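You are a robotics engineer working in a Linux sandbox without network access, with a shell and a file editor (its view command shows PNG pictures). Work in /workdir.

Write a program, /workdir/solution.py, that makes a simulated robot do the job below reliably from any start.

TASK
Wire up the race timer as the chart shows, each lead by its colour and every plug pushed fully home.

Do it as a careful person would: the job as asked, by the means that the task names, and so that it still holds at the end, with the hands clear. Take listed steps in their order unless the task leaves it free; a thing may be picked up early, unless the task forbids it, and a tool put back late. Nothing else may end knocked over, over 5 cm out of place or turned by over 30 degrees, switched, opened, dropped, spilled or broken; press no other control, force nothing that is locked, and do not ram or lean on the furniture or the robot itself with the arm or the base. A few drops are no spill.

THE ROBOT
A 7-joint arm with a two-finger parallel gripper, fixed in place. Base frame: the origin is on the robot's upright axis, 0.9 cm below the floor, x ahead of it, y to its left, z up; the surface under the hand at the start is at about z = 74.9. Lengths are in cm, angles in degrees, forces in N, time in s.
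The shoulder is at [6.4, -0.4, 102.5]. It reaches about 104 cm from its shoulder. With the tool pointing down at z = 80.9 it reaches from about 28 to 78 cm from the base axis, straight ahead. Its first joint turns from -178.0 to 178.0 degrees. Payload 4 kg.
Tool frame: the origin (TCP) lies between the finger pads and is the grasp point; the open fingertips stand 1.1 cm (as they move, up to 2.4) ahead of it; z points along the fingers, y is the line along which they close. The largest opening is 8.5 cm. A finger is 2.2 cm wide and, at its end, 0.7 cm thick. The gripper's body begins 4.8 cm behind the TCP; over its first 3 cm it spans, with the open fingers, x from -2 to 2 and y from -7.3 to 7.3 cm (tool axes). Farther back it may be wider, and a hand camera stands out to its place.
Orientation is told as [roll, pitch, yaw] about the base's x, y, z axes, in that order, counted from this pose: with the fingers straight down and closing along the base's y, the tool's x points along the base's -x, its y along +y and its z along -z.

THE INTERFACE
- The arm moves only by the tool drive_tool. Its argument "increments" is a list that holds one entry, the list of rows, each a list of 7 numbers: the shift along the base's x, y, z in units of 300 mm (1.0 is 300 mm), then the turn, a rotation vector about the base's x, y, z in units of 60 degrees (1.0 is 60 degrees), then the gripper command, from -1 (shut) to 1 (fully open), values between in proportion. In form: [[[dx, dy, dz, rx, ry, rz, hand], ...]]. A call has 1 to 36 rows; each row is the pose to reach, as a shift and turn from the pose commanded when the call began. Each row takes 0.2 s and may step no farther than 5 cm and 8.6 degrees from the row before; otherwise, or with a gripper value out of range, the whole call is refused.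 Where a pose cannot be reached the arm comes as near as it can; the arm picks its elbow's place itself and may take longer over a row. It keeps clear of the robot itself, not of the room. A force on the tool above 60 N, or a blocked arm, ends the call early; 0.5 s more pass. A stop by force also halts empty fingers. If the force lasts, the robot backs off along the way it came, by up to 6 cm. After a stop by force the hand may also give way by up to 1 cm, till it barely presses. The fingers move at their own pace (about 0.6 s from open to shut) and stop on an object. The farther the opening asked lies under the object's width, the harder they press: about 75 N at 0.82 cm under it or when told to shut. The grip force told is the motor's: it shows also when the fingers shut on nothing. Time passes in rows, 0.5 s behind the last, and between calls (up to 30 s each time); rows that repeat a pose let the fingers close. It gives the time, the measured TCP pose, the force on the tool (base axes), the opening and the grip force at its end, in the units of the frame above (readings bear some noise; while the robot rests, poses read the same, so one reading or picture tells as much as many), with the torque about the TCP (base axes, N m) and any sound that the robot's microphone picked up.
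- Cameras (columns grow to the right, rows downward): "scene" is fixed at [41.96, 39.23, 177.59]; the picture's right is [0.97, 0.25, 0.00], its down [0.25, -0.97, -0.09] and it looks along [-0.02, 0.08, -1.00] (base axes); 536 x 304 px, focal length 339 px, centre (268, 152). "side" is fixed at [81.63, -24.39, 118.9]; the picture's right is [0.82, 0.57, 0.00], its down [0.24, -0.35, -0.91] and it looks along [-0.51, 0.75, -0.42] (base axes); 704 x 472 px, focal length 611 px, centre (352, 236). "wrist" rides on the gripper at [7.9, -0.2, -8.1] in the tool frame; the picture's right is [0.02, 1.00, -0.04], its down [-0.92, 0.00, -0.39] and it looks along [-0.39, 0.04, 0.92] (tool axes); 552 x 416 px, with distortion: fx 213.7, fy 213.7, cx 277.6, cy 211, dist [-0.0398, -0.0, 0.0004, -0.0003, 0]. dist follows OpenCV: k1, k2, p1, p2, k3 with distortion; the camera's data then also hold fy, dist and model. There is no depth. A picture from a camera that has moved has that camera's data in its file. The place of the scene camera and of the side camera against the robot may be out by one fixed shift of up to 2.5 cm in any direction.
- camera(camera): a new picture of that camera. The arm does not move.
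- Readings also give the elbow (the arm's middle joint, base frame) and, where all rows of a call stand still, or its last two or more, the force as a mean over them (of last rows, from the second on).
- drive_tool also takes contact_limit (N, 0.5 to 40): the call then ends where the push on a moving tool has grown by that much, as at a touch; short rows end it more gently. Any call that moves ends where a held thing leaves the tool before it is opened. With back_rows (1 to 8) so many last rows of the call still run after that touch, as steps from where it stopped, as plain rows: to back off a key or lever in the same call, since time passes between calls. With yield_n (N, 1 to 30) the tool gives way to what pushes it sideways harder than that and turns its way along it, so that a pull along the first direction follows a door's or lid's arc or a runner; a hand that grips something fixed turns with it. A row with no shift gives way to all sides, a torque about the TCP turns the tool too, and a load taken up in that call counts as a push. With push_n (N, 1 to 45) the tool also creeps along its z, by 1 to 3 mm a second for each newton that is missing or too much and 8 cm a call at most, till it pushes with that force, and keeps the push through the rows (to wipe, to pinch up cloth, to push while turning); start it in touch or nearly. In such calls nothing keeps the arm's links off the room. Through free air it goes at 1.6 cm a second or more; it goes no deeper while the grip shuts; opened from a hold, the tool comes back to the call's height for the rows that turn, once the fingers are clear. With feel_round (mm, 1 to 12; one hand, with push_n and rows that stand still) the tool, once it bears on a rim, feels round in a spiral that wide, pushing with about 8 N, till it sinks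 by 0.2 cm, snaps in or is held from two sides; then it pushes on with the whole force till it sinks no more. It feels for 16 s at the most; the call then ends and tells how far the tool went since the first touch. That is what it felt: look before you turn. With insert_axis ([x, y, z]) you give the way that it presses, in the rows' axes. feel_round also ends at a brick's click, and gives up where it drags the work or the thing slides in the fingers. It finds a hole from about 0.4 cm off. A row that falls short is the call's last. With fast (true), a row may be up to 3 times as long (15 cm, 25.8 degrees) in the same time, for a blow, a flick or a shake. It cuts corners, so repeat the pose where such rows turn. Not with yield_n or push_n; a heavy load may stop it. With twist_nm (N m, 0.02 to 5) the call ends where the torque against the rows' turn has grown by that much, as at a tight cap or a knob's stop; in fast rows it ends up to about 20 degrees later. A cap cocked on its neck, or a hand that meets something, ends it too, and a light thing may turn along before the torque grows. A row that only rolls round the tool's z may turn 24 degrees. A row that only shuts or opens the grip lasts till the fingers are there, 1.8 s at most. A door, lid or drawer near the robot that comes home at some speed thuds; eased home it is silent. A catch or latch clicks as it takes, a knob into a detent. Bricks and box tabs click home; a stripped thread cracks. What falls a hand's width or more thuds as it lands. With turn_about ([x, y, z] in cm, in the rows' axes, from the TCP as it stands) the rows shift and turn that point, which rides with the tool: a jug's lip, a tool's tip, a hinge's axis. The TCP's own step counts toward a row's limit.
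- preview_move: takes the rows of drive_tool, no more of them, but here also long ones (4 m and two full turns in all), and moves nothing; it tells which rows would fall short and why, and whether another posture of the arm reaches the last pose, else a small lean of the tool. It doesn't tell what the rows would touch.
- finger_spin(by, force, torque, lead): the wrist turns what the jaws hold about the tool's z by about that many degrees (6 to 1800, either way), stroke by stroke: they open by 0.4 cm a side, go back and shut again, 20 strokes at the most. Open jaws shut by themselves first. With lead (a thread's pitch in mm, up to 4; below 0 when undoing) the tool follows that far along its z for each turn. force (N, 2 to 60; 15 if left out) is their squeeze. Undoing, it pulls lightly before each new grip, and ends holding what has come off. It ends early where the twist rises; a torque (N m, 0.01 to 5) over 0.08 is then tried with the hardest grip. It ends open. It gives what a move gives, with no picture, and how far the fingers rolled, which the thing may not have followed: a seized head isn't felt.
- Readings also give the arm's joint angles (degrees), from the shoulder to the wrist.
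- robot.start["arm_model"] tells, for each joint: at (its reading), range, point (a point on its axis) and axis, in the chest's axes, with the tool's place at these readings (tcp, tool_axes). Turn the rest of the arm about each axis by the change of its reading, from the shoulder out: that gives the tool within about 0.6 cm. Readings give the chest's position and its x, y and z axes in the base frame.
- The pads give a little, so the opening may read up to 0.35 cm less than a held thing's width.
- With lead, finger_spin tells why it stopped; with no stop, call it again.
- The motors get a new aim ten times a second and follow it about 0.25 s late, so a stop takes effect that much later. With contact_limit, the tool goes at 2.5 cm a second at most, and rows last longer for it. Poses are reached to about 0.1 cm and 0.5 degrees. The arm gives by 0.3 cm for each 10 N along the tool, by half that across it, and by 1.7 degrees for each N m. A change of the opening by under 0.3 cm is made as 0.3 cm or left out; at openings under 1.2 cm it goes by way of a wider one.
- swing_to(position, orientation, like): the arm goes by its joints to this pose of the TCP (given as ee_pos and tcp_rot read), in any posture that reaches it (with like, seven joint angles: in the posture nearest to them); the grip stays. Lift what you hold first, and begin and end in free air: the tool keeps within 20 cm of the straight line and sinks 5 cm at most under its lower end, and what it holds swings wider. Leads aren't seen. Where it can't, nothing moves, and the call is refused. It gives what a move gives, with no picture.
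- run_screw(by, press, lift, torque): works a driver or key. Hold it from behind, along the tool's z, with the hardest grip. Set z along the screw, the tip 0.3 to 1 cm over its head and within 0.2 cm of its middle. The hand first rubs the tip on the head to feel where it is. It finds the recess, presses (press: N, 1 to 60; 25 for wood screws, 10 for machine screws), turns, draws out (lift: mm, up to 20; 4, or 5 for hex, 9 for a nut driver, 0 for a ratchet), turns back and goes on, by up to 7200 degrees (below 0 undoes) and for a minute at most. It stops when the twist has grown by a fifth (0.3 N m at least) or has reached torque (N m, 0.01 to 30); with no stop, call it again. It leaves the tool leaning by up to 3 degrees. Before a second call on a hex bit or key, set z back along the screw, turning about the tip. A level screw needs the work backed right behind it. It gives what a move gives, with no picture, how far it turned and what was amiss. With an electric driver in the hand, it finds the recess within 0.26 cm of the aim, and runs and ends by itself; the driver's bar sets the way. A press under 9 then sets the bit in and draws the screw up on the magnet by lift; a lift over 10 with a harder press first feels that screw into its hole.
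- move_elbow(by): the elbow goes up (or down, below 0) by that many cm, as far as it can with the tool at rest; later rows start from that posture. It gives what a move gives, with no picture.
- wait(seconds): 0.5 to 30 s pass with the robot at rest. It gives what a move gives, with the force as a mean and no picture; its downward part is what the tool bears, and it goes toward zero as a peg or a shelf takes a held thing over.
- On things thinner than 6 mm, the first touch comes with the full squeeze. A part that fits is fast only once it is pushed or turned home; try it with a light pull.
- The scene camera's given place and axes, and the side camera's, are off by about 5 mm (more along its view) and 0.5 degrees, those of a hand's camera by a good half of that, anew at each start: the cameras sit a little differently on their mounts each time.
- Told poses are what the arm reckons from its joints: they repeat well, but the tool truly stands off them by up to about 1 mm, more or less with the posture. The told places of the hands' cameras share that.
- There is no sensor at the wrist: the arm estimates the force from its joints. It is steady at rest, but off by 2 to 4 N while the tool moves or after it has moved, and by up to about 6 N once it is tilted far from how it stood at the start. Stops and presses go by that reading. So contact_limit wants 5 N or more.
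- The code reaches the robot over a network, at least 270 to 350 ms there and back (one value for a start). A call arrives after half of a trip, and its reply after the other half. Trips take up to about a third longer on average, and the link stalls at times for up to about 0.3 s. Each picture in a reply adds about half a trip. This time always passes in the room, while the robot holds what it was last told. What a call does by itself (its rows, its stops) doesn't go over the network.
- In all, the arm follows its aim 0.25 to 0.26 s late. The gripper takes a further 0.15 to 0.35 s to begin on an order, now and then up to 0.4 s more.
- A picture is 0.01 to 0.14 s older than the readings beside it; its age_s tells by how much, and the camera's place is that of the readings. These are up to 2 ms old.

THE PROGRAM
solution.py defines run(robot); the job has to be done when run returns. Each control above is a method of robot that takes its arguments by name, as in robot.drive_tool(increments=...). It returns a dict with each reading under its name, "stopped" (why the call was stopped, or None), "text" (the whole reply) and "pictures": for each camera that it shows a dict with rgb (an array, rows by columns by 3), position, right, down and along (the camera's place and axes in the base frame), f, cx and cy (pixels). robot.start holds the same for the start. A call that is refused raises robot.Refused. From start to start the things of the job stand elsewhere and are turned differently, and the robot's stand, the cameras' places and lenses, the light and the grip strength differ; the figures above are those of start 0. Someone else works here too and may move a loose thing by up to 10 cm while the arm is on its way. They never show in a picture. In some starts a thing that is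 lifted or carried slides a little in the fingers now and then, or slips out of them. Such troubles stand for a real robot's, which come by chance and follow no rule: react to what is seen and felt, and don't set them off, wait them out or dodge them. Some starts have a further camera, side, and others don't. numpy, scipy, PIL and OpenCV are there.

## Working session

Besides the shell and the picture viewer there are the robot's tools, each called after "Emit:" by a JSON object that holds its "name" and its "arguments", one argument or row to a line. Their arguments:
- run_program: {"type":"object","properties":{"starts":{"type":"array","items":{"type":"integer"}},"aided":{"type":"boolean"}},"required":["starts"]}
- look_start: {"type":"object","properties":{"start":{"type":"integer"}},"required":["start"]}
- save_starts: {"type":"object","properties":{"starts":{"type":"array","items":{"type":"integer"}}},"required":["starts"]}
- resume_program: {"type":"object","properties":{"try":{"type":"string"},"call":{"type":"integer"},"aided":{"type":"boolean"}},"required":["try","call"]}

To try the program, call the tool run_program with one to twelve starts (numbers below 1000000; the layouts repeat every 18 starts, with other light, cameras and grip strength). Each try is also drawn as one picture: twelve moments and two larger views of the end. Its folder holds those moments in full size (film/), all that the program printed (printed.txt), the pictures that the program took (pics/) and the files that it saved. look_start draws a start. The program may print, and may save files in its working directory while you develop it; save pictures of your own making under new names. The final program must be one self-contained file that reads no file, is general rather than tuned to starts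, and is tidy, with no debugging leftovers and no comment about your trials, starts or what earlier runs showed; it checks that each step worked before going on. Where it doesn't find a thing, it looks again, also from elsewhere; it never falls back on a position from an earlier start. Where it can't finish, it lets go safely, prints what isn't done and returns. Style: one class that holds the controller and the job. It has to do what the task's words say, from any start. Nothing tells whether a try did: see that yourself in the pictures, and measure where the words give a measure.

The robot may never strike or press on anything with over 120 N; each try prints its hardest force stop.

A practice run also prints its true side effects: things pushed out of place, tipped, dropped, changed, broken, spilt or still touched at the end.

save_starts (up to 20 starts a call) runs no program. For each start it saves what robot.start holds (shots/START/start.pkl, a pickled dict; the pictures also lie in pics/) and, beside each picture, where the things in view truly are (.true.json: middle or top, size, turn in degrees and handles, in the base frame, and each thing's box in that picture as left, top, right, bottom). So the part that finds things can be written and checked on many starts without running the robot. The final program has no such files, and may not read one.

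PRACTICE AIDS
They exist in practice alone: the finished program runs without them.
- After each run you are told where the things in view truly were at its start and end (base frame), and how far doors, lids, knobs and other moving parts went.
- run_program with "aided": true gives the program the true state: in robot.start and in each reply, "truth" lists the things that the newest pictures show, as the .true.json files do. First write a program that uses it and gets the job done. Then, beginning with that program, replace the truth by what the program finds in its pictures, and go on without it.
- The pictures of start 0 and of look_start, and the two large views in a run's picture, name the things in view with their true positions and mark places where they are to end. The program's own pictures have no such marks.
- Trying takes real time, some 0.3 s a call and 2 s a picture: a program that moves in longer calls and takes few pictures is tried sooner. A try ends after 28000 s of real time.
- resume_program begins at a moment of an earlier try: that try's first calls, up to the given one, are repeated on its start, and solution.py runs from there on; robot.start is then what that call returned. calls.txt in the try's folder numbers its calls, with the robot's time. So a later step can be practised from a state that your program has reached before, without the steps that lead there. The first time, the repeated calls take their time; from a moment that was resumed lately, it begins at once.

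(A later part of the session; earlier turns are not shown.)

```bash
cd /workdir && cat src/g_job.py
```

```text
    # ------------------------------------------------------------------ finding a plug

    def open_sockets(self, colour):
        return [name for name in self.wiring[colour] if name not in self.seated]

    def look_round(self, middle, distance, sights):
        """Pictures of a place, one for each of these rows of SEARCH_VIEWS."""
        views = []
        for aside, beyond, turned, tilt in sights:
            views += self.look_at(middle + self.row.way * aside + self.row.away * beyond, distance, spread=0.3,
                                  wish=self.leaning(self.row.heading + turned / 2, tilt) @ self.turn(0, turned / 2))
        return views

    def locate(self, colour):
        """Looks for the lead's loose plugs, from more and more places until they are all found."""
        wanted, anchor = len(self.open_sockets(colour)), self.anchor_of(colour)
        middle = np.mean([self.sockets[name] for name in self.wiring[colour]], 0) + self.row.away * 13
        if anchor is not None and self.span_of(colour) < 15:
            middle = anchor + self.row.away * 8
        middle[2] = self.bench + 1.0
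        views = self.look_round(middle, 27, SEARCH_VIEWS[:3])
        if len(views) == 3 and self.dragging(views):
            self.shake_off(middle)
            views = self.look_round(middle, 27, SEARCH_VIEWS[:3])
        plugs = self.find_plugs(views, colour, middle, 34)[:wanted]
        for sight in SEARCH_VIEWS[3:]:
            if len(plugs) == wanted or (plugs and len(views) >= 5):
                break
            views += self.look_round(middle, 27, [sight])
            plugs = self.find_plugs(views, colour, middle, 34)[:wanted]
        self.trace_leads(views, middle, 30)
        return plugs, views

    def inspect(self, plug, views):
        """Measures a plug anew from close by, which adds to the views; gives None if it isn't there."""
        earlier = len(views) - 2
        for _ in range(1 if plug.flat else 2):
            views += self.look_at(plug.position, 18, views[earlier:], spread=0.5, colour=plug.colour)
        plug = self.plug_at(views, plug.colour, plug.position)
        self.trace_leads(views, plug.position, 14)
        return plug if plug.flaw < 0.33 else None

    def still_there(self, plug):
        """Tells from a new picture whether the plug lies as it was measured."""
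        cutouts = [self.cutout(self.photo(), plug.colour, plug.position, 0.1)]
        shifts = np.array(list(product(np.arange(-1.2, 1.3, 0.2), repeat=2))) @ cutouts[0].axes.T[:2]
        costs = (self.mismatch(cutouts, plug.colour, plug.position + shifts, plug.axes, reach=0.7) ** 2).sum(-1)
        here = costs[np.linalg.norm(shifts, axis=-1) < 0.3].min()
        return here < min(costs.min() + 0.25, 1.5)

    # ------------------------------------------------------------------ handling a plug

    def holding(self, grip):
        """Whether the jaws have the plug, by its faces or its edges; a cord is too thin to be told from nothing."""
        return grip.plug.cord > 0 or 1.0 < self.reading["grip_width"] < 2.15

    def close_on(self, grip):
        """From the posture before a grip, brings the jaws round the plug and shuts them; tells whether they hold it."""
        if grip.opening != self.opening:
            self.drive(opening=grip.opening)
        self.drive(grip.position + grip.axes[:, 2] * 0.25 * (grip.plug.cord > 0), grip.axes, step=0.4, contact_limit=9)
        short = (grip.position - self.aim_position) @ grip.axes[:, 2]
        if short < 0.35:
            self.drive(opening=0.0)
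            grip.hold = grip.hold + [0.0, 0.0, max(short, 0.0)]
            if self.holding(grip):
                return True
        self.let_go()
        return False

    def let_go(self, widest=OPEN):
        """Opens the jaws as far as there is room and draws them back."""
        least = max(self.opening, NARROW, min(self.reading["grip_width"], 2.0) + 0.6)
        self.drive(opening=max([least] + [opening for opening in np.arange(widest, least, -0.7)
                                          if self.hand_gaps(self.aim_position, self.aim_axes, opening, [])[0] > 0.1]))
        self.drive(self.aim_position - self.aim_axes[:, 2] * RETREAT, step=0.5, contact_limit=15)
        if self.opening != OPEN:
            self.drive(opening=OPEN)

    def shake_off(self, place):
        """Frees the hand of a lead that hangs on it, by opening it and turning it to and fro above a place."""
        for turned, height in ((0, 15), (60, 15), (-60, 15), (0, 24)):
            axes = self.leaning(self.azimuth(place - self.shoulder) + turned, 0)
            self.travel(self.inverse(place + UP * height, axes, 0.0, 1))
            self.drive(opening=WIDE)
        self.drive(opening=OPEN)

    def carry(self, move):
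        """Lifts the plug and takes it along its route; where that fails, it is put back."""
        self.drive(self.aim_position + UP * LIFT, step=1.0)
        for passed, joints in enumerate(move.route[1:], 1):
            if not (self.holding(move.grip) and self.swing(joints) and self.holding(move.grip)):
                self.lay_down(move.grip, move.route[:passed][::-1])
                return False
        return True

    def lay_down(self, grip, route=()):
        """Takes the plug along a route, if it is still in the hand, lowers it and lets go."""
        if all(self.holding(grip) and self.swing(joints) for joints in route) and self.holding(grip):
            self.drive(self.aim_position - UP * LIFT, step=0.4, contact_limit=8)
        self.let_go(WIDE)

    def follow_slide(self, grip):
        """Looks at the held plug and brings the grip up to date if the plug has moved between the jaws."""
        hold, slant, flaw = self.fit_held(self.photo(), grip)
        hold[1] = 0.0
        turned = abs(slant - grip.slant) > 11 and grip.slant > 55 and self.reading["grip_width"] < 1.7
        if flaw < 0.35 and (turned or np.linalg.norm(hold - grip.hold) > 0.15):
            grip.hold, grip.slant = hold, slant if turned else grip.slant

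    def finger_room(self):
        """How far the fingers are above the housings."""
        return self.finger_height(*self.measured_pose()) - self.row.origin[2]

    def press(self, grip, idle, limit):
        """Pushes down step by step, giving way sideways, up to a force or until the plug has snapped in and bears."""
        for _ in range(20):
            force, snapped = self.force() - idle, self.snapped
            needed = 20.0 if snapped else limit
            sideways = force * [0.02, 0.02, 0.0] * (force[2] > 6.0)
            self.drive(self.aim_position + sideways - UP * np.clip(0.035 * (needed + 3 - force[2]), 0.12, 0.5))
            if (snapped == self.snapped and self.force()[2] - idle[2] > needed
                    or self.finger_room() < -0.05 or not self.holding(grip)):
                break

    def ease_off(self):
        """Takes the push off without pulling."""
        self.drive(self.measured_pose()[0] - UP * 0.1)

    def held_up(self, height):
        """Whether the plug has not snapped in and the tool is still above this height."""
        return not self.snapped and self.measured_pose()[0][2] > height

    def push_home(self, grip, name, idle, rim):
        """Pushes a plug that stands in its socket home, with a new grip if it jams; tells whether it snapped in."""
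        axes = self.leaning(self.azimuth(self.aim_axes[:, 2]), grip.slant)
        for regrip in (False, True, True):
            if regrip:
                grip.hold = UP * 1.5 + self.turn(1, -grip.slant)[:, 2] * 0.35
                self.drive(opening=OPEN)
                self.drive(self.seat_of(name) + UP * 0.5 * (not self.snapped) - axes @ grip.hold, axes, step=0.4,
                           contact_limit=12)
                self.drive(opening=0.0)
            if not self.holding(grip):
                return False
            self.press(grip, idle, 44)
            clean = self.snapped and self.finger_room() > 0.25
            self.ease_off()
            if (clean and self.snapped) or self.held_up(rim):
                break
        return self.snapped

    def insert(self, grip, name, home, axes):
        """Lowers the held plug to where the tool has it home, feeling for the hole if need be; tells whether it took."""
        pin = self.pin_length(grip.colour)
        rim = home[2] + max(pin - 0.6, 0.6 * pin)
        self.drive(home + UP * (pin + 1.2), axes, step=1.0)
        self.aim_position, self.aim_axes = self.measured_pose()
        if not (self.drive(home + UP * (pin + 0.6), axes) and self.holding(grip)):
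            return False
        idle, self.snapped = self.force(), False
        self.press(grip, idle, 15)
        if self.held_up(rim) and self.holding(grip):
            self.ease_off()
            self.drive(rest=5, push_n=12, feel_round=7, insert_axis=[0, 0, -1])
        if self.held_up(max(rim, home[2] + 0.9)):
            self.ease_off()
            return False
        return self.push_home(grip, name, idle, rim)

    def plug_in(self, move):
        """Puts the held plug into its socket and pushes it home; one that doesn't take is laid back."""
        grip, name = move.grip, move.socket
        waiting, heading = (self.aim_position, self.aim_axes), self.azimuth(self.aim_axes[:, 2])
        for ahead in (0.0, -0.5, 0.5):
            self.follow_slide(grip)
            axes = self.leaning(heading, grip.slant)
            home = self.seat_of(name) - axes @ grip.hold + self.level(heading) * ahead
            joints = self.inverse_near(home, axes, self.joints())
            if not (self.joint_room(joints) > 0 and self.posture_gaps(joints, HOLDING, [])[0] > -0.3):
                break
            if self.insert(grip, name, home, axes):
                self.seated[name] = grip.colour
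                self.seated_axes[name] = axes @ self.turn(1, -grip.slant)
                self.tried.clear()
                self.let_go()
                return
            if not self.holding(grip):
                break
            self.drive(np.array([*self.aim_position[:2], waiting[0][2] + 0.5]), step=0.5)
            self.aim_position, self.aim_axes = self.measured_pose()
            self.drive(*waiting, step=1.0)
        self.lay_down(grip, move.route[-2::-1])

    def confirm(self, name):
        """Makes sure of a plug that may have come loose: it is pressed home again, or its socket counts as open."""
        colour, seat = self.seated[name], self.seat_of(name)
        views = self.look_round(seat, 22, SEARCH_VIEWS[:3])
        self.trace_leads(views, seat, 20)
        gone = self.vacant(name, views)
        del self.seated[name]
        if gone:
            return
        plug = Record(colour=colour, position=seat + UP * 0.3, axes=self.seated_axes[name], cord=0.0)
        grips = self.best_grips(plug, SLANT_COSTS, 3)
        grip = next((grip for grip in grips if self.travel(grip.before) and self.close_on(grip)), None)
        if grip:
            self.snapped = False
            self.press(grip, self.force(), 42)
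            self.ease_off()
        self.seated[name] = colour
        if grip:
            self.let_go()

    def next_move(self, colour):
        """Looks at the lead and plans what to do with it next; what has been tried in vain counts as costlier."""
        names = self.open_sockets(colour)
        plugs, views = self.locate(colour)
        pairs = min((list(zip(plugs, order)) for order in permutations(names)),
                    key=lambda pairs: sum(((plug.position - self.sockets[name]) ** 2).sum() for plug, name in pairs))
        moves, measured = [], []

        def consider(move, kind, extra):
            if move:
                move.kind = kind
                move.cost += extra + max(move.grip.cost - 12, 0) + 9 * self.tried[colour, kind]
                moves.append(move)

        def none_under(cost):
            return all(move.cost >= cost for move in moves)

        for plug, name in sorted(pairs, key=lambda pair: names.index(pair[1])):
            plug = self.inspect(plug, views) if none_under(23) else None
            if plug:
                measured.append(plug)
                consider(self.plan_seating(plug, name), name, 8 * names.index(name))
        for plug in measured:
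            if none_under(28):
                consider(self.plan_laying(plug), "laying", 22)
            if none_under(36):
                consider(self.plan_cord_pull(colour, plug), "pull", 22)
        if not measured:
            self.tried[colour, "search"] += 1
            if self.tried[colour, "search"] > 1:
                consider(self.plan_cord_pull(colour, next(iter(plugs), None)), "pull", 0)
        return min(moves, key=lambda move: move.cost, default=None)

    def serve(self, colour):
        """One attempt to get the lead's next plug in, or at least to where it can be taken better."""
        move = self.next_move(colour)
        if not move:
            return
        self.tried[colour, move.kind] += 1
        grip = move.grip
        if not (self.travel(grip.before) and (grip.plug.cord or self.still_there(grip.plug)) and self.close_on(grip)):
            return
        if self.carry(move):
            if move.socket:
                self.plug_in(move)
            else:
                self.lay_down(grip)
        if self.anchor_of(colour) is not None:
            self.lead_points[colour] = self.arch_of(colour)

    # ------------------------------------------------------------------ the job

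    def settle_doubts(self):
        for name in sorted(self.doubtful):
            self.doubtful.discard(name)
            if name in self.seated:
                self.confirm(name)

    def check_sockets(self):
        """Looks along the row, from above and from low down, for plugs that have come out or ridden up."""
        for along in (30, 13, -13, -30):
            middle = self.row.origin + self.row.way * along
            above, beside = self.look_round(middle, 26, SEARCH_VIEWS[:3]), []
            self.trace_leads(above, middle, 20)
            for _ in range(3):
                beside += self.look_at(middle + UP, 18, beside, slants=(55, 65))
            for name in self.seated:
                if abs(SOCKETS[name] - along) < 8 and (self.vacant(name, above) or self.rise_of(name, beside) > 9.3):
                    self.doubtful.add(name)
        self.settle_doubts()

    def run(self):
        self.drive(opening=OPEN)
        if not self.survey():
            print("Not done: the timer's sockets or the chart were not found, so nothing is wired.")
            return
        for _ in range(3):
            # The short leads go first, as the long ones arch over them.
            for colour in sorted(self.wiring, key=self.span_of):
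                for _ in range(10):
                    if self.open_sockets(colour):
                        self.serve(colour)
                        self.settle_doubts()
            self.check_sockets()
            if len(self.seated) == len(SOCKETS) and not self.doubtful:
                break
        self.look_at(self.row.origin, 45, spread=0.2, wish=self.leaning(self.row.heading, 12))
        for colour, names in self.wiring.items():
            for name in names:
                if name not in self.seated or name in self.doubtful:
                    print(f"Not done: the {colour} lead is not home in socket {name}.")
```

```bash
cd /workdir && cat src/f_plan.py
```

```text
    # ------------------------------------------------------------------ planning
    # A grip holds a plug's middle at `hold` in the tool frame, its pin turned by `slant` from the fingers' way,
    # away from the camera. With the pin upright, the tool therefore leans by that slant.

    def seat_of(self, name):
        """The middle of a plug's body when it is home in this socket."""
        return self.sockets[name] + UP * (BODY_HALF[2] * self.row.size + SEAT_GAP)

    def pin_length(self, colour):
        return PINS[colour][0] * self.row.size

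    def carry_height(self, colour):
        return self.seat_of("A")[2] + self.pin_length(colour) + 1.3

    def anchor_of(self, colour):
        """Where the lead's other plug is seated, or None."""
        return next((self.seat_of(name) for name in self.wiring[colour] if name in self.seated), None)

    def span_of(self, colour):
        return np.linalg.norm(np.subtract(*(self.sockets[name] for name in self.wiring[colour])))

    def postures(self, positions, axes):
        """For each row of positions with the same axes: the joint angles in six postures, and what each costs."""
        joints = np.array([self.inverse(positions, axes[:, None], swivel, flip)
                           for swivel in (0.0, -30.0, 30.0) for flip in (1, -1)])
        room, spread = self.joint_room(joints).min(-1), np.ptp(joints, axis=2).max(-1)
        costs = (0.03 * np.abs(joints[..., 0, 2]) + 0.012 * np.abs(joints[..., 0, 4]) + 0.3 * np.maximum(12 - room, 0)
                 + 0.04 * spread)
        usable = (room > 3) & (spread < 90)
        usable[usable] = self.arm_gap(joints[usable]).min(-1) > 0.5
        return joints, np.where(usable, costs, np.inf)

    def grips(self, plug, slants, opening, shifts):
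        """The ways in which the plug can be taken with this opening."""
        side, roll, slant, shift = np.array(list(product((0, 90, 180, 270), (0, -12, 12, -24, 24), slants, shifts))).T
        axes = plug.axes @ self.turn(2, side + roll) @ self.turn(1, slant)
        position = plug.position + np.outer(shift, plug.axes[:, 2]) - axes[..., 2] * 1.5
        lowest = self.finger_height(position, axes, opening)
        on_housing = self.housing_gap(np.array([*plug.position[:2], self.bench + 1.0])) < 0
        floor = self.row.origin[2] if on_housing else self.bench
        upward = UP - axes[..., 1] * axes[:, 2, 1:2]
        position += upward * (np.maximum(floor + 0.18 - lowest, 0) / np.maximum(upward[:, 2], 0.05))[:, None]
        hold = self.apply(np.swapaxes(axes, 1, 2), plug.position - position)
        face = np.array(list(product(np.linspace(-0.55, 0.55, 8), [0.0], np.linspace(-1.3, 1.3, 14))))
        face = hold[:, None] + face @ self.turn(1, slant)
        touching = ((np.abs(face[..., 0]) < FINGER_HALF_WIDTH) & (face[..., 2] < FINGER_TIP)).mean(-1)
        costs = (0.12 * np.abs(roll) + 3 * np.abs(shift - shifts[0]) + 25 * np.maximum(0.55 - touching, 0)
                 + 2 * (OPEN - opening))
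        keep = (touching > 0.2) & (axes[:, 2, 2] < -0.1)
        position, axes, slant, hold, costs = position[keep], axes[keep], slant[keep], hold[keep], costs[keep]

        stops = np.stack([position - axes[..., 2] * back for back in np.linspace(0, APPROACH, 5)]
                         + [position + UP * LIFT], 1)
        own, others = self.lead_points[plug.colour], self.keep_out(plug.colour)
        own = own[self.box_distance((own - plug.position) @ plug.axes, BODY_HALF + [0, 0, 0.8]) > 0.7]
        solid, soft = self.hand_gaps(stops[:, :5], axes[:, None], opening, np.vstack([own, others]))
        lifted, hooked = self.hand_gaps(stops[:, 5:], axes[:, None], HOLDING, others)
        solid = np.minimum(solid.min(-1), lifted.min(-1))
        costs += (8 * np.maximum(0.6 - solid, 0) + 10 * np.clip(0.4 - soft.min(-1), 0, 1.5)
                  + 3 * np.clip(0.4 - hooked.min(-1), 0, 1.5) + np.where(solid > 0.1, 0, np.inf))
        joints, posture_costs = self.postures(stops[:, [0, 4, 5]], axes)
        costs = costs + posture_costs
        return [Record(plug=plug, colour=plug.colour, position=position[k], axes=axes[k], slant=slant[k], hold=hold[k],
                       opening=opening, before=joints[i, k, 1], after=joints[i, k, 2], cost=costs[i, k])
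                for i, k in np.argwhere(np.isfinite(costs))]

    def best_grips(self, plug, slant_costs, count, shifts=(-0.35, 0.0, 0.35)):
        """So many good grips that differ from each other, the best first."""
        grips = [grip for opening in (OPEN, NARROW) for grip in self.grips(plug, slant_costs, opening, shifts)]
        for grip in grips:
            grip.cost += slant_costs[grip.slant]
        chosen = []
        for grip in sorted(grips, key=lambda grip: grip.cost):
            if len(chosen) < count and all(grip.slant != other.slant or np.abs(grip.after - other.after).max() > 70
                                           for other in chosen):
                chosen.append(grip)
        return chosen

    def seating_goals(self, grip, name):
        """The postures from which a gripped plug could go into a socket, and what each costs."""
        colour = grip.colour
        seat, anchor = self.seat_of(name), self.anchor_of(colour)
        headings = np.arange(-180.0, 180, 5)
        axes = self.leaning(self.row.heading + headings, grip.slant)
        home = seat - axes @ grip.hold
        # The plug is first held where the camera sees it well, which is not over a housing of its own colour.
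        painted = any(paint == colour and place == SOCKETS[name] for place, _, paint in HOUSINGS)
        waiting = home + UP * (self.pin_length(colour) + 1.3) + self.level(self.row.heading + headings) * 6.0 * painted
        stops = np.stack([waiting, home + UP * self.pin_length(colour), home, home - axes[..., 2] * RETREAT], 1)
        joints, costs = self.postures(stops, axes)
        cords = [self.keep_out(colour)] + ([] if anchor is None else [anchor + np.outer((3, 5, 7), UP)])
        solid, soft = (gaps.min(-1) for gaps in self.hand_gaps(stops, axes[:, None], OPEN, np.vstack(cords)))
        costs += (6 * np.maximum(0.8 - solid, 0) + np.where(solid > 0.2, 0, np.inf) + 3 * np.clip(1.2 - soft, 0, 4)
                  + 0.01 * np.abs(headings) + 0.06 * np.maximum(np.abs(headings) - 80, 0))
        if anchor is None:
            # The stiff cord swings its other plug to the side on which it leaves the hand: best behind the row.
            side = np.sign((grip.plug.tether - grip.position) @ grip.axes[:, 1])
            askew = np.abs(self.wrap(self.azimuth(side * axes[..., 1]) - self.row.heading))
            costs += np.maximum(askew - 35, 0) / self.span_of(colour)
        return joints[:, :, 0][np.isfinite(costs)], costs[np.isfinite(costs)]

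    def laying_goals(self, grip):
        """The postures from which a gripped plug could be laid where it is easy to take, and what each costs."""
        plug, count, uniform = grip.plug, 1200, self.random.uniform
        anchor, span = self.anchor_of(plug.colour), self.span_of(plug.colour)
        ends = sorted(SOCKETS[name] for name in self.wiring[plug.colour])
        spots = np.c_[uniform(7, 24, count), uniform(ends[0] - 10, ends[1] + 10, count), np.zeros(count)]
        places = self.row.origin + spots @ self.row.axes.T
        places[:, 2] = self.bench + (4.5 if plug.cord else BODY_HALF[0] * self.row.size)
        if anchor is not None:
            length = max(np.linalg.norm(plug.position - anchor), 0.65 * span + 4.5 if plug.cord else span + 2.5)
            reach = np.sqrt(max(length ** 2 - (anchor[2] - places[0, 2]) ** 2, 1.0))
            offsets = (places - anchor) * [1, 1, 0]
            places -= self.unit(offsets) * np.maximum(np.linalg.norm(offsets, axis=-1, keepdims=True) - reach, 0)
        # A long cord turns its plug back to the way that it lay.
        leeway = 20 if span > 15 and plug.flat else 180
        headings = self.azimuth(-plug.axes[:, 2]) + uniform(-leeway, leeway, count)
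        lying = self.turn(2, headings + 180) @ self.turn(1, 90.0)
        axes = lying @ self.turn(2, 0.0 if grip.slant > 0 else 180.0) @ self.turn(1, grip.slant)
        down = places - axes @ grip.hold
        down[:, 2] += max(0.1, self.bench + 0.2 - self.finger_height(down[0], axes[0]))
        joints, costs = self.postures(np.stack([down + UP * LIFT, down, down - axes[..., 2] * RETREAT], 1), axes)
        again = lying @ self.turn(1, 78.0)
        retake = places + lying[..., 2] * plug.cord - again[..., 2] * 2.2
        outward = self.azimuth(places - self.shoulder)
        farthest = retake + self.level(outward) * 1.5 - again[..., 2] * APPROACH
        costs += np.minimum(self.postures(np.stack([retake, farthest], 1), again)[1].min(0),
                            12 + 0.6 * np.maximum(np.linalg.norm(places - self.shoulder, axis=-1) - 65, 0))
        others = self.keep_out(plug.colour)
        for position, tool in ((down, axes), (retake, again)):
            solid, soft = self.hand_gaps(position, tool, OPEN, others)
            costs += np.where(solid > 0.1, 0, np.inf) + 4 * np.clip(1.5 - soft, 0, 3)
        extent = np.linspace(-3, plug.cord + 1.5 + self.pin_length(plug.colour), 8)
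        line = places[:, None] + lying[:, None, :, 2] * extent[:, None]
        costs += (4 * np.clip(1.0 - self.lead_gap(line, 0.8, others), 0, 3)
                  + 3 * np.maximum(3.0 - self.solid_gap(line).min(-1), 0)
                  + 2 * np.maximum(7.0 - ((line - self.row.origin) @ self.row.away).min(-1), 0)
                  + 0.025 * (np.linalg.norm(places - plug.position, axis=-1) - 5.0) ** 2
                  + 0.025 * np.abs(self.wrap(headings - outward)))
        if anchor is not None:
            costs += 0.1 * np.maximum(np.abs(self.wrap(headings - self.azimuth(anchor - places))) - 50, 0)
        good = np.isfinite(costs) & (costs <= costs.min() + 12)
        return joints[:, :, 0][good], costs[good]

    def cord_costs(self, grip, places, axes):
        """What it costs that the hand turns on these ways (rows of poses), above all if its cord gets wound round it."""
        plug = grip.plug
        ways = self.apply(np.swapaxes(axes, -1, -2), plug.tether - places)
        ways = np.concatenate([np.broadcast_to((plug.bight - plug.position) @ grip.axes, ways[:, :1].shape), ways], 1)
        open_side = self.turn(1, 135 - abs(grip.slant))[:, 2] * [np.sign(grip.slant), 1, 1]
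        wound = np.abs(np.degrees(np.unwrap(np.arctan2(ways[..., 1], ways @ open_side))))[:, 1:]
        winding = (0.15 * np.maximum(wound[:, -1] - 95, 0) + 2 * np.maximum(wound[:, -1] - 160, 0)
                   + 0.3 * np.maximum(wound.max(-1) - np.maximum(wound[:, 0], 150), 0))
        steps = np.arccos(np.clip(((axes[:, 1:] * axes[:, :-1]).sum((-1, -2)) - 1) / 2, -1, 1))
        return winding * (0.1 if self.anchor_of(grip.colour) is None else 1) + 0.025 * np.degrees(steps.sum(-1))

    def moved_to(self, joints, hold, places):
        """The postures changed at the shoulder and the elbow so that the held point comes to these places."""
        def held(angles):
            position, axes, _ = self.forward(angles)
            return position + axes @ hold

        steps = np.eye(7)[[0, 1, 3]]
        for _ in range(5):
            now = held(joints)
            slopes = np.stack([held(joints + step) - now for step in steps], -1)
            joints = joints + np.clip(self.apply(np.linalg.pinv(slopes, 0.02), places - now), -15, 15) @ steps
        return joints

    def route_costs(self, routes, grip):
        """Rates routes (rows of postures) for carrying a plug; a route that costs 100 or more can't be taken."""
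        shares = np.linspace(0, 1, 6)[:, None]
        joints = (routes[:, :-1, None] * (1 - shares) + routes[:, 1:, None] * shares).reshape(len(routes), -1, 7)
        leads = self.keep_out(grip.colour)
        leads = leads[leads[:, 2] > self.bench + 2.0]
        solid, soft = self.posture_gaps(joints, HOLDING, leads)
        position, axes, _ = self.forward(joints)
        places, pin = position + axes @ grip.hold, axes @ self.turn(1, -grip.slant)[:, 2]
        plug = places[..., None, :] + pin[..., None, :] * np.linspace(-1, 0.9 + self.pin_length(grip.colour), 4)[:, None]
        room = np.minimum(self.solid_gap(plug), plug[..., 2] - self.bench).min(-1) - 0.8
        solid = np.minimum(solid, room + np.maximum(0.2 - room[:, :1], 0) * (np.arange(room.shape[1]) < 4))
        soft = np.minimum(soft, self.lead_gap(plug, 0.8, leads))
        costs = (40 * np.maximum(np.minimum(solid[:, [0, -1]].min(-1), 1.0) - solid.min(-1), 0)
                 + 30 * np.maximum(1.0 - solid, 0).mean(-1) + np.where(solid[:, 1:].min(-1) < 0, 100, 0)
                 + 3 * np.clip(1.5 - soft.min(-1), 0, 4) + 6 * np.clip(1.5 - soft, 0, 4).mean(-1)
                 + 0.25 * np.linalg.norm(np.diff(places, axis=1), axis=-1).sum(-1)
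                 - 0.2 * np.linalg.norm(places[:, -1] - places[:, 0], axis=-1)
                 + 1.5 * np.maximum(places[..., 2].max(-1) - self.carry_height(grip.colour) - 2.0, 0)
                 + 0.012 * np.abs(np.diff(routes, axis=1)).max(-1).sum(-1) + self.cord_costs(grip, places, axes)
                 + np.where(self.joint_room(routes[:, 1:]).min(-1) > 2, 0, 500))
        anchor = self.anchor_of(grip.colour)
        if anchor is not None:
            spans = np.linalg.norm(places - anchor, axis=-1)
            strain = np.maximum(spans.max(-1) - spans[:, [0, -1]].max(-1) - 0.7, 0)
            costs += 5 * strain + 10 * strain ** 2 + 1.5 * np.maximum(0.75 * spans[:, [0, -1]].min(-1) - spans.min(-1), 0)
        return costs

    def plan_route(self, grip, goal):
        """Postures by which a lifted plug gets to the goal, low and clear of things, and what that route costs."""
        start = grip.after
        position, axes, _ = self.forward(np.array([start, goal]))
        first, last = np.c_[position + axes @ grip.hold, [0.0, 1.0]]
        legs = int(np.clip(max(np.abs(goal - start)[:6].max() / 30, np.linalg.norm(last - first) / 6) + 1, 3, 8))
        t = np.linspace(0, 1, legs + 1)[:, None]
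        blend = np.hstack([(1 - t) ** 3, 3 * t * (1 - t) ** 2, 3 * t * t * (1 - t), t ** 3])
        guide = np.linspace(first, last, 4)
        guide[1:3, 2] = self.carry_height(grip.colour) + 1.0
        for width in (1.0, 1.0, 0.7, 0.5, 0.3):
            guides = np.tile(guide, (40, 1, 1))
            guides[1:, 1:3] += self.random.normal(size=(39, 2, 4)) * [5.0, 5.0, 2.5, 0.3] * width
            curves = blend @ guides
            routes = self.moved_to(start + (goal - start) * np.clip(curves[..., 3:], 0, 1), grip.hold, curves[..., :3])
            costs = self.route_costs(routes, grip)
            guide = guides[costs.argmin()]
        return routes[costs.argmin()], costs.min()

    def best_move(self, grips, goals_of):
        """The best grip together with the route to one of its goals, or None."""
        shares, drafts, moves = np.linspace(0, 1, 10)[:, None], [], []
        for grip in grips:
            goals, costs = goals_of(grip)
            if len(goals):
                position, axes, _ = self.forward(grip.after + (goals[:, None] - grip.after) * shares)
                places = position + axes @ grip.hold
                places = places[:, :1] + (places[:, -1:] - places[:, :1]) * shares
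                guesses = costs + self.cord_costs(grip, places, axes) + 0.012 * np.abs(goals - grip.after).max(-1)
                best = guesses.argmin()
                drafts.append((grip.cost + guesses[best], grip.cost + costs[best], grip, goals[best]))
        for guess, cost, grip, goal in sorted(drafts, key=lambda draft: draft[0])[:8]:
            if len(moves) >= 4 or any(move.cost < guess + 4 for move in moves):
                break
            route, route_cost = self.plan_route(grip, goal)
            if route_cost < 100:
                moves.append(Record(grip=grip, route=route, cost=cost + route_cost, socket=None))
        return min(moves, key=lambda move: move.cost, default=None)

    def note_cord(self, plug):
        """Notes to which side the plug's cord first runs (bight) and from where it pulls (tether)."""
        points = np.vstack([self.lead_points[plug.colour], plug.position - plug.axes[:, 2] * 4.0])
        distances, anchor = np.linalg.norm(points - plug.position, axis=-1), self.anchor_of(plug.colour)
        plug.bight = points[(distances > 3.0) & (distances < 8.0)].mean(0)
        plug.tether = points.mean(0) if anchor is None else anchor + UP * 4.0

    def plan_laying(self, plug):
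        """The best way to take a plug and lay it where it is easy to take, or None."""
        self.note_cord(plug)
        slants = {sign * slant: 0.02 * abs(slant - 85) for slant in (50, 65, 80, 95, 110, 130) for sign in (1, -1)}
        return self.best_move(self.best_grips(plug, slants, 6, (0, -0.5, -1.0, 0.5)), self.laying_goals)

    def plan_seating(self, plug, name):
        """The best way to take a plug and put it into a socket, or None."""
        self.note_cord(plug)
        move = self.best_move(self.best_grips(plug, SLANT_COSTS, 30), lambda grip: self.seating_goals(grip, name))
        if move:
            move.socket = name
        return move

    def plan_cord_pull(self, colour, plug):
        """The best way to draw a plug that is hemmed in or hidden (None) into the open by its cord, or None."""
        points, anchor = self.lead_points[colour], self.anchor_of(colour)
        if anchor is not None:
            points = points[np.linalg.norm((points - anchor)[:, :2], axis=-1) > 5.0]
        if len(points) == 0:
            return None
        origin = points.mean(0) if anchor is None else anchor
        end = plug.position if plug else points[np.linalg.norm(points - origin, axis=-1).argmax()]
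        remoteness = np.abs(np.linalg.norm(points - end, axis=-1) - self.random.uniform(3.5, 6.0))
        tried, moves = [], []
        for point in points[np.argsort(remoteness)]:
            piece = points[np.linalg.norm(points - point, axis=-1) < 1.7]
            if len(tried) >= 8 or len(moves) >= 3:
                break
            if len(piece) < 5 or any(np.linalg.norm(point - other) < 1.5 for other in tried):
                continue
            spreads, ways = np.linalg.svd(piece - piece.mean(0), full_matrices=False)[1:]
            if spreads[1] < 0.55 * spreads[0]:
                tried.append(point)
                way = ways[0] if ways[0] @ (end - point) > 0 else -ways[0]
                axes = self.turn(2, self.azimuth(way)) @ self.turn(1, np.degrees(np.arccos(way[2])))
                move = self.plan_laying(Record(colour=colour, position=piece.mean(0), axes=axes, flat=False,
                                               cord=np.linalg.norm(end - point) + (0.1 if plug else 4.0)))
                moves += [move] if move else []
        return min(moves, key=lambda move: move.cost, default=None)
```

```bash
cd /workdir && cat mk.sh dev.py exp.py; cat x3.py; cat b3.sh seg.sh
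```

```text
cat src/[a-y]_*.py dev.py ${1:-exp.py} > solution.py; cat src/[a-y]_*.py dev.py > core.py; python3 -m py_compile solution.py

import pickle, time, os
np.set_printoptions(precision=2,suppress=True,linewidth=220)
_print=print
_logf=[]
def dprint(*a):
    if not _logf: _logf.append(open('dev.txt','w'))
    _print(*a,file=_logf[0],flush=True)
class Spy:
    def __init__(s,robot):
        s.r=robot; s.start=dict(robot.start); s.Refused=robot.Refused; s.truth=robot.start.get('truth'); s.n=0; s.t=0; s.wall=0
    def __getattr__(s,name):
        f=getattr(s.r,name)
        def g(**kw):
            t=time.time(); s.n+=1
            try: l=f(**kw)
            except s.Refused as e:
                dprint('  #%d REFUSED'%s.n,name,e,np.array(kw.get('like',[]))); raise
            s.wall+=time.time()-t
            if l.get('truth'): s.truth=l['truth']
            if 'ee_pos' in l:
                s.t=l['time_s']
                ex={k:v for k,v in l.items() if k not in ('text','truth','pictures','time_s','ee_pos','tcp_rot','wrist_force','ft_torque','grip_width','gripper_force','joint angles','elbow','chest position','chest axes','mean force') and v is not None and not k.startswith(('joints allow','stopped in'))}
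                if 'stopped' in ex: ex['stopped']=ex['stopped'].split('; the comm')[0]
                dprint('  #%d'%s.n,name[:5],'t',l['time_s'],l['ee_pos'],'F',l['wrist_force'],'g',l['grip_width'],'q',np.round(l['joint angles']).astype(int).tolist(),('dq %.0f'%np.abs(np.array(kw['like'])-l['joint angles']).max()) if 'like' in kw else '',{k:v for k,v in kw.items() if k in('contact_limit','push_n','feel_round')} or '',ex or '')
            return l
        return g
class Dev(RaceTimerJob):
    def __init__(s,robot):
        s.log=[]; s.tag=''
        globals()['print']=lambda *a:(_print(*a),dprint(*a))
        super().__init__(Spy(robot))
    def photo(s):
        v=super().photo(); s.log.append(dict(view=dict(vars(v)),n=s.robot.n,tag=s.tag,truth=s.robot.truth)); dprint('  #%d photo %d'%(s.robot.n,len(s.log)-1)); v.index=len(s.log)-1; return v
    def dump(s):
        st={k:v for k,v in vars(s).items() if k not in('robot','log','pixel_rays')}
        pickle.dump(dict(log=s.log,state=st,start=s.robot.start),open('log.pkl','wb'))
        print('robot wall %.0f cpu %.0f'%(s.robot.wall,time.process_time()))
class Exp(Dev):
    def true(s,colour):
        return [t for t in s.robot.truth or [] if t['name']==colour+' plug']
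    def nearest(s,colour,p):
        T=s.true(colour)
        return min(T,key=lambda t:np.linalg.norm(np.array(t['centre'])-p)) if T else None
    def rowp(s,p): return (p-s.row.origin)@s.row.axes
    def desc(s,p):
        if p is None: return 'None'
        c=p.position+p.axes[:,2]*(PINS[p.colour][0]-0.9)/2*s.row.size; t=s.nearest(p.colour,c)
        return '%s %s az%.0f tilt%.0f flat=%d flaw %.2f'%(p.colour,s.rowp(p.position),s.wrap(s.azimuth(p.axes[:,2])-s.row.heading),np.degrees(np.arccos(-p.axes[2,2])),p.flat,p.flaw)+(' err %s truetilt %s'%(c-t['centre'],t.get('tilt')) if t else '')
    def locate(s,colour):
        s.tag='loc '+colour; P,V=super().locate(colour); dprint('LOCATE',colour,'views %d..%d'%(V[0].index,V[-1].index),'t',s.robot.t,*['\n     '+s.desc(p) for p in P]); return P,V
    def inspect(s,*a):
        s.tag='insp'; p=super().inspect(*a); dprint('INSPECT',s.desc(p)); s.log[-1]['plug']=p
        s.log[-1]['state']=pickle.dumps({k:getattr(s,k) for k in ('seated','seated_axes','lead_points','tried')}); return p
    def still_there(s,plug):
        s.tag='still'; r=super().still_there(plug); s.log[-1]['plug']=plug; dprint('STILL',r,'photo',len(s.log)-1,s.desc(plug).split('flaw')[1]); return r
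    def close_on(s,g):
        r=super().close_on(g); dprint('TAKE',r); return r
    def dmove(s,p):
        if not p: return None
        pos,ax,_=s.forward(p.route[-1])
        return 'socket %s cost %.1f/%.1f slant %d hold %s open %.1f toolz %s -> at %s head %.0f legs %d'%(p.socket,p.grip.cost,p.cost,p.grip.slant,p.grip.hold,p.grip.opening,p.grip.axes[:,2]@s.row.axes,s.rowp(pos+ax@p.grip.hold),s.wrap(s.azimuth(ax[:,2] if p.socket else ax[:,0])-s.row.heading),len(p.route)-1)
    def plan_seating(s,plug,name):
        p=super().plan_seating(plug,name); dprint('PLAN',name,s.dmove(p)); return p
    def next_move(s,c):
        p=super().next_move(c); dprint('CHOSEN',p and p.kind,s.dmove(p) if p and not p.socket else ''); return p
    def confirm(s,name):
        s.tag='confirm'; super().confirm(name); print('CONFIRM',name,name in s.seated,s.snapped)
    def dragging(s,V):
        r=super().dragging(V)
        if r: print('DRAGGING',V[0].index)
        return r
    def check_sockets(s):
        s.tag='check'; dprint('CHECK'); super().check_sockets()
    def rise_of(s,name,V):
        r=super().rise_of(name,V); dprint('RISE',name,'%.2f'%r,[v.index for v in V]); return r
    def plan_travel(s,g):
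        t=time.process_time(); r,l=super().plan_travel(g)
        if l>0.2:
            dprint('LACK %.2f corners %d cpu %.1f log %d'%(l,len(r),time.process_time()-t,len(s.log)-1))
            s.log[-1].setdefault('travel',[]).append(pickle.dumps((g,{k:getattr(s,k) for k in ('seated','lead_points','opening')},s.joints())))
        return r,l
    def travel(s,g,*a):
        r=super().travel(g,*a)
        if not r: dprint('TRAVEL failed',s.joints(),g)
        return r
    def plan_cord_pull(s,*a):
        p=super().plan_cord_pull(*a); dprint('CORDPULL',s.dmove(p)); return p
    def carry(s,move):
        r=super().carry(move); dprint('CARRY',r); return r
    def lay_down(s,*a):
        dprint('LAYDOWN'); return super().lay_down(*a)
    def fit_held(s,view,grip):
        r=super().fit_held(view,grip); s.log[-1]['grip']=Record(**vars(grip)); s.log[-1]['tag']='held'
        pos,ax=view.tool; t=s.nearest(grip.colour,pos); tr=''
        if t:
            a=s.level(t['yaw']-90.); ti=np.radians(t['tilt']); d=a*np.sin(ti)-UP*np.cos(ti)
            tr='true %s tilt %s'%((np.array(t['centre'])-d*(PINS[grip.colour][0]-0.9)/2*s.row.size-pos)@ax,t['tilt'])
        dprint('HELD photo',view.index,grip.hold,grip.slant,'-> %s %.0f flaw %.2f'%r,tr); return r
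    def press(s,grip,idle,limit):
        r=super().press(grip,idle,limit); dprint('PRESS',limit,s.snapped,'tool-home',s.measured_pose()[0]-s.home,'room %.2f'%s.finger_room()); return r
    def insert(s,grip,name,home,axes):
        s.home=home; r=super().insert(grip,name,home,axes); dprint('INSERT',r); return r
    def plug_in(s,move):
        s.tag='in'; r=super().plug_in(move); name=move.socket; c=move.grip.colour
        s.tag='after'; s.photo(); t=s.nearest(c,s.seat_of(name))
        dprint('AFTER',name,'true body bottom - ring',t and np.array(t['centre'])-s.sockets[name]+UP*((PINS[c][0]-0.9)/2-1.5)*s.row.size,t and t.get('tilt'))
        dprint(name,name in s.seated,'t',s.robot.t,'call',s.robot.n)
        if name not in s.seated: print(name,'failed')
def run(robot):
    j=Exp(robot)
    try: j.run()
    finally: j.dump()
def run(robot):
    j=RaceTimerJob.__new__(RaceTimerJob); j.robot=robot; j.reading=robot.start; j.aim_position,j.aim_axes=j.measured_pose(); j.opening=0.; j.snapped=False; j.seated={}; j.doubtful=set()
    p0,a0=j.measured_pose(); H=j.turn(2,j.azimuth(a0[:,2])); idle=j.force()
    def show(tag='',pic=False):
        p,a=j.measured_pose(); tr=''
        if pic:
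            T=[t for t in robot.camera(camera='wrist')['truth'] if t['name']=='yellow plug']; t=min(T,key=lambda t:np.linalg.norm(t['centre']-p)); tr=((t['centre']-p0)@H,t['tilt'],j.wrap(t['yaw']-90-j.azimuth(a0[:,2])).round())
        print(tag,'aim',(j.aim_position-p0)@H,'pos',(p-p0)@H,'rot',Rotation.from_matrix(a@a0.T).as_rotvec(degrees=True)@H,'F',(j.force()-idle)@H,'T',np.array(j.reading['ft_torque'])@H,j.snapped,tr)
    def press(limit):
        for k in range(14):
            f=j.force()-idle; p,a=j.measured_pose()
            j.drive(j.aim_position-UP*np.clip(0.035*(limit+3-f[2]),.12,.5)+f*[.02,.02,0]*(f[2]>6),a0@a.T@j.aim_axes); show('A',k%3==0)
            if j.force()[2]-idle[2]>limit: break
        show('end',True)
        j.drive(j.measured_pose()[0]-UP*.1,j.measured_pose()[1]); show('ease',True)
    press(15)
    j.drive(rest=5, push_n=12, feel_round=7, insert_axis=[0, 0, -1]); show('feel',True)
    press(44)
./b2.sh $1 ${2:-170} | grep -v "^ [a-z]* \[" | sed -E 's/ open 2.8//; s/toolz \[[^]]*\] //; s/ legs.*//; s/views //'
awk "/HELD photo $2 /,/^AFTER/" runs/$1/dev.txt | sed -E 's/ q \[[^]]*\]//; s/ t [0-9.]+//; s/ drive//; s/,//g; s/ +/ /g' | cut -c1-${3:-150}
```

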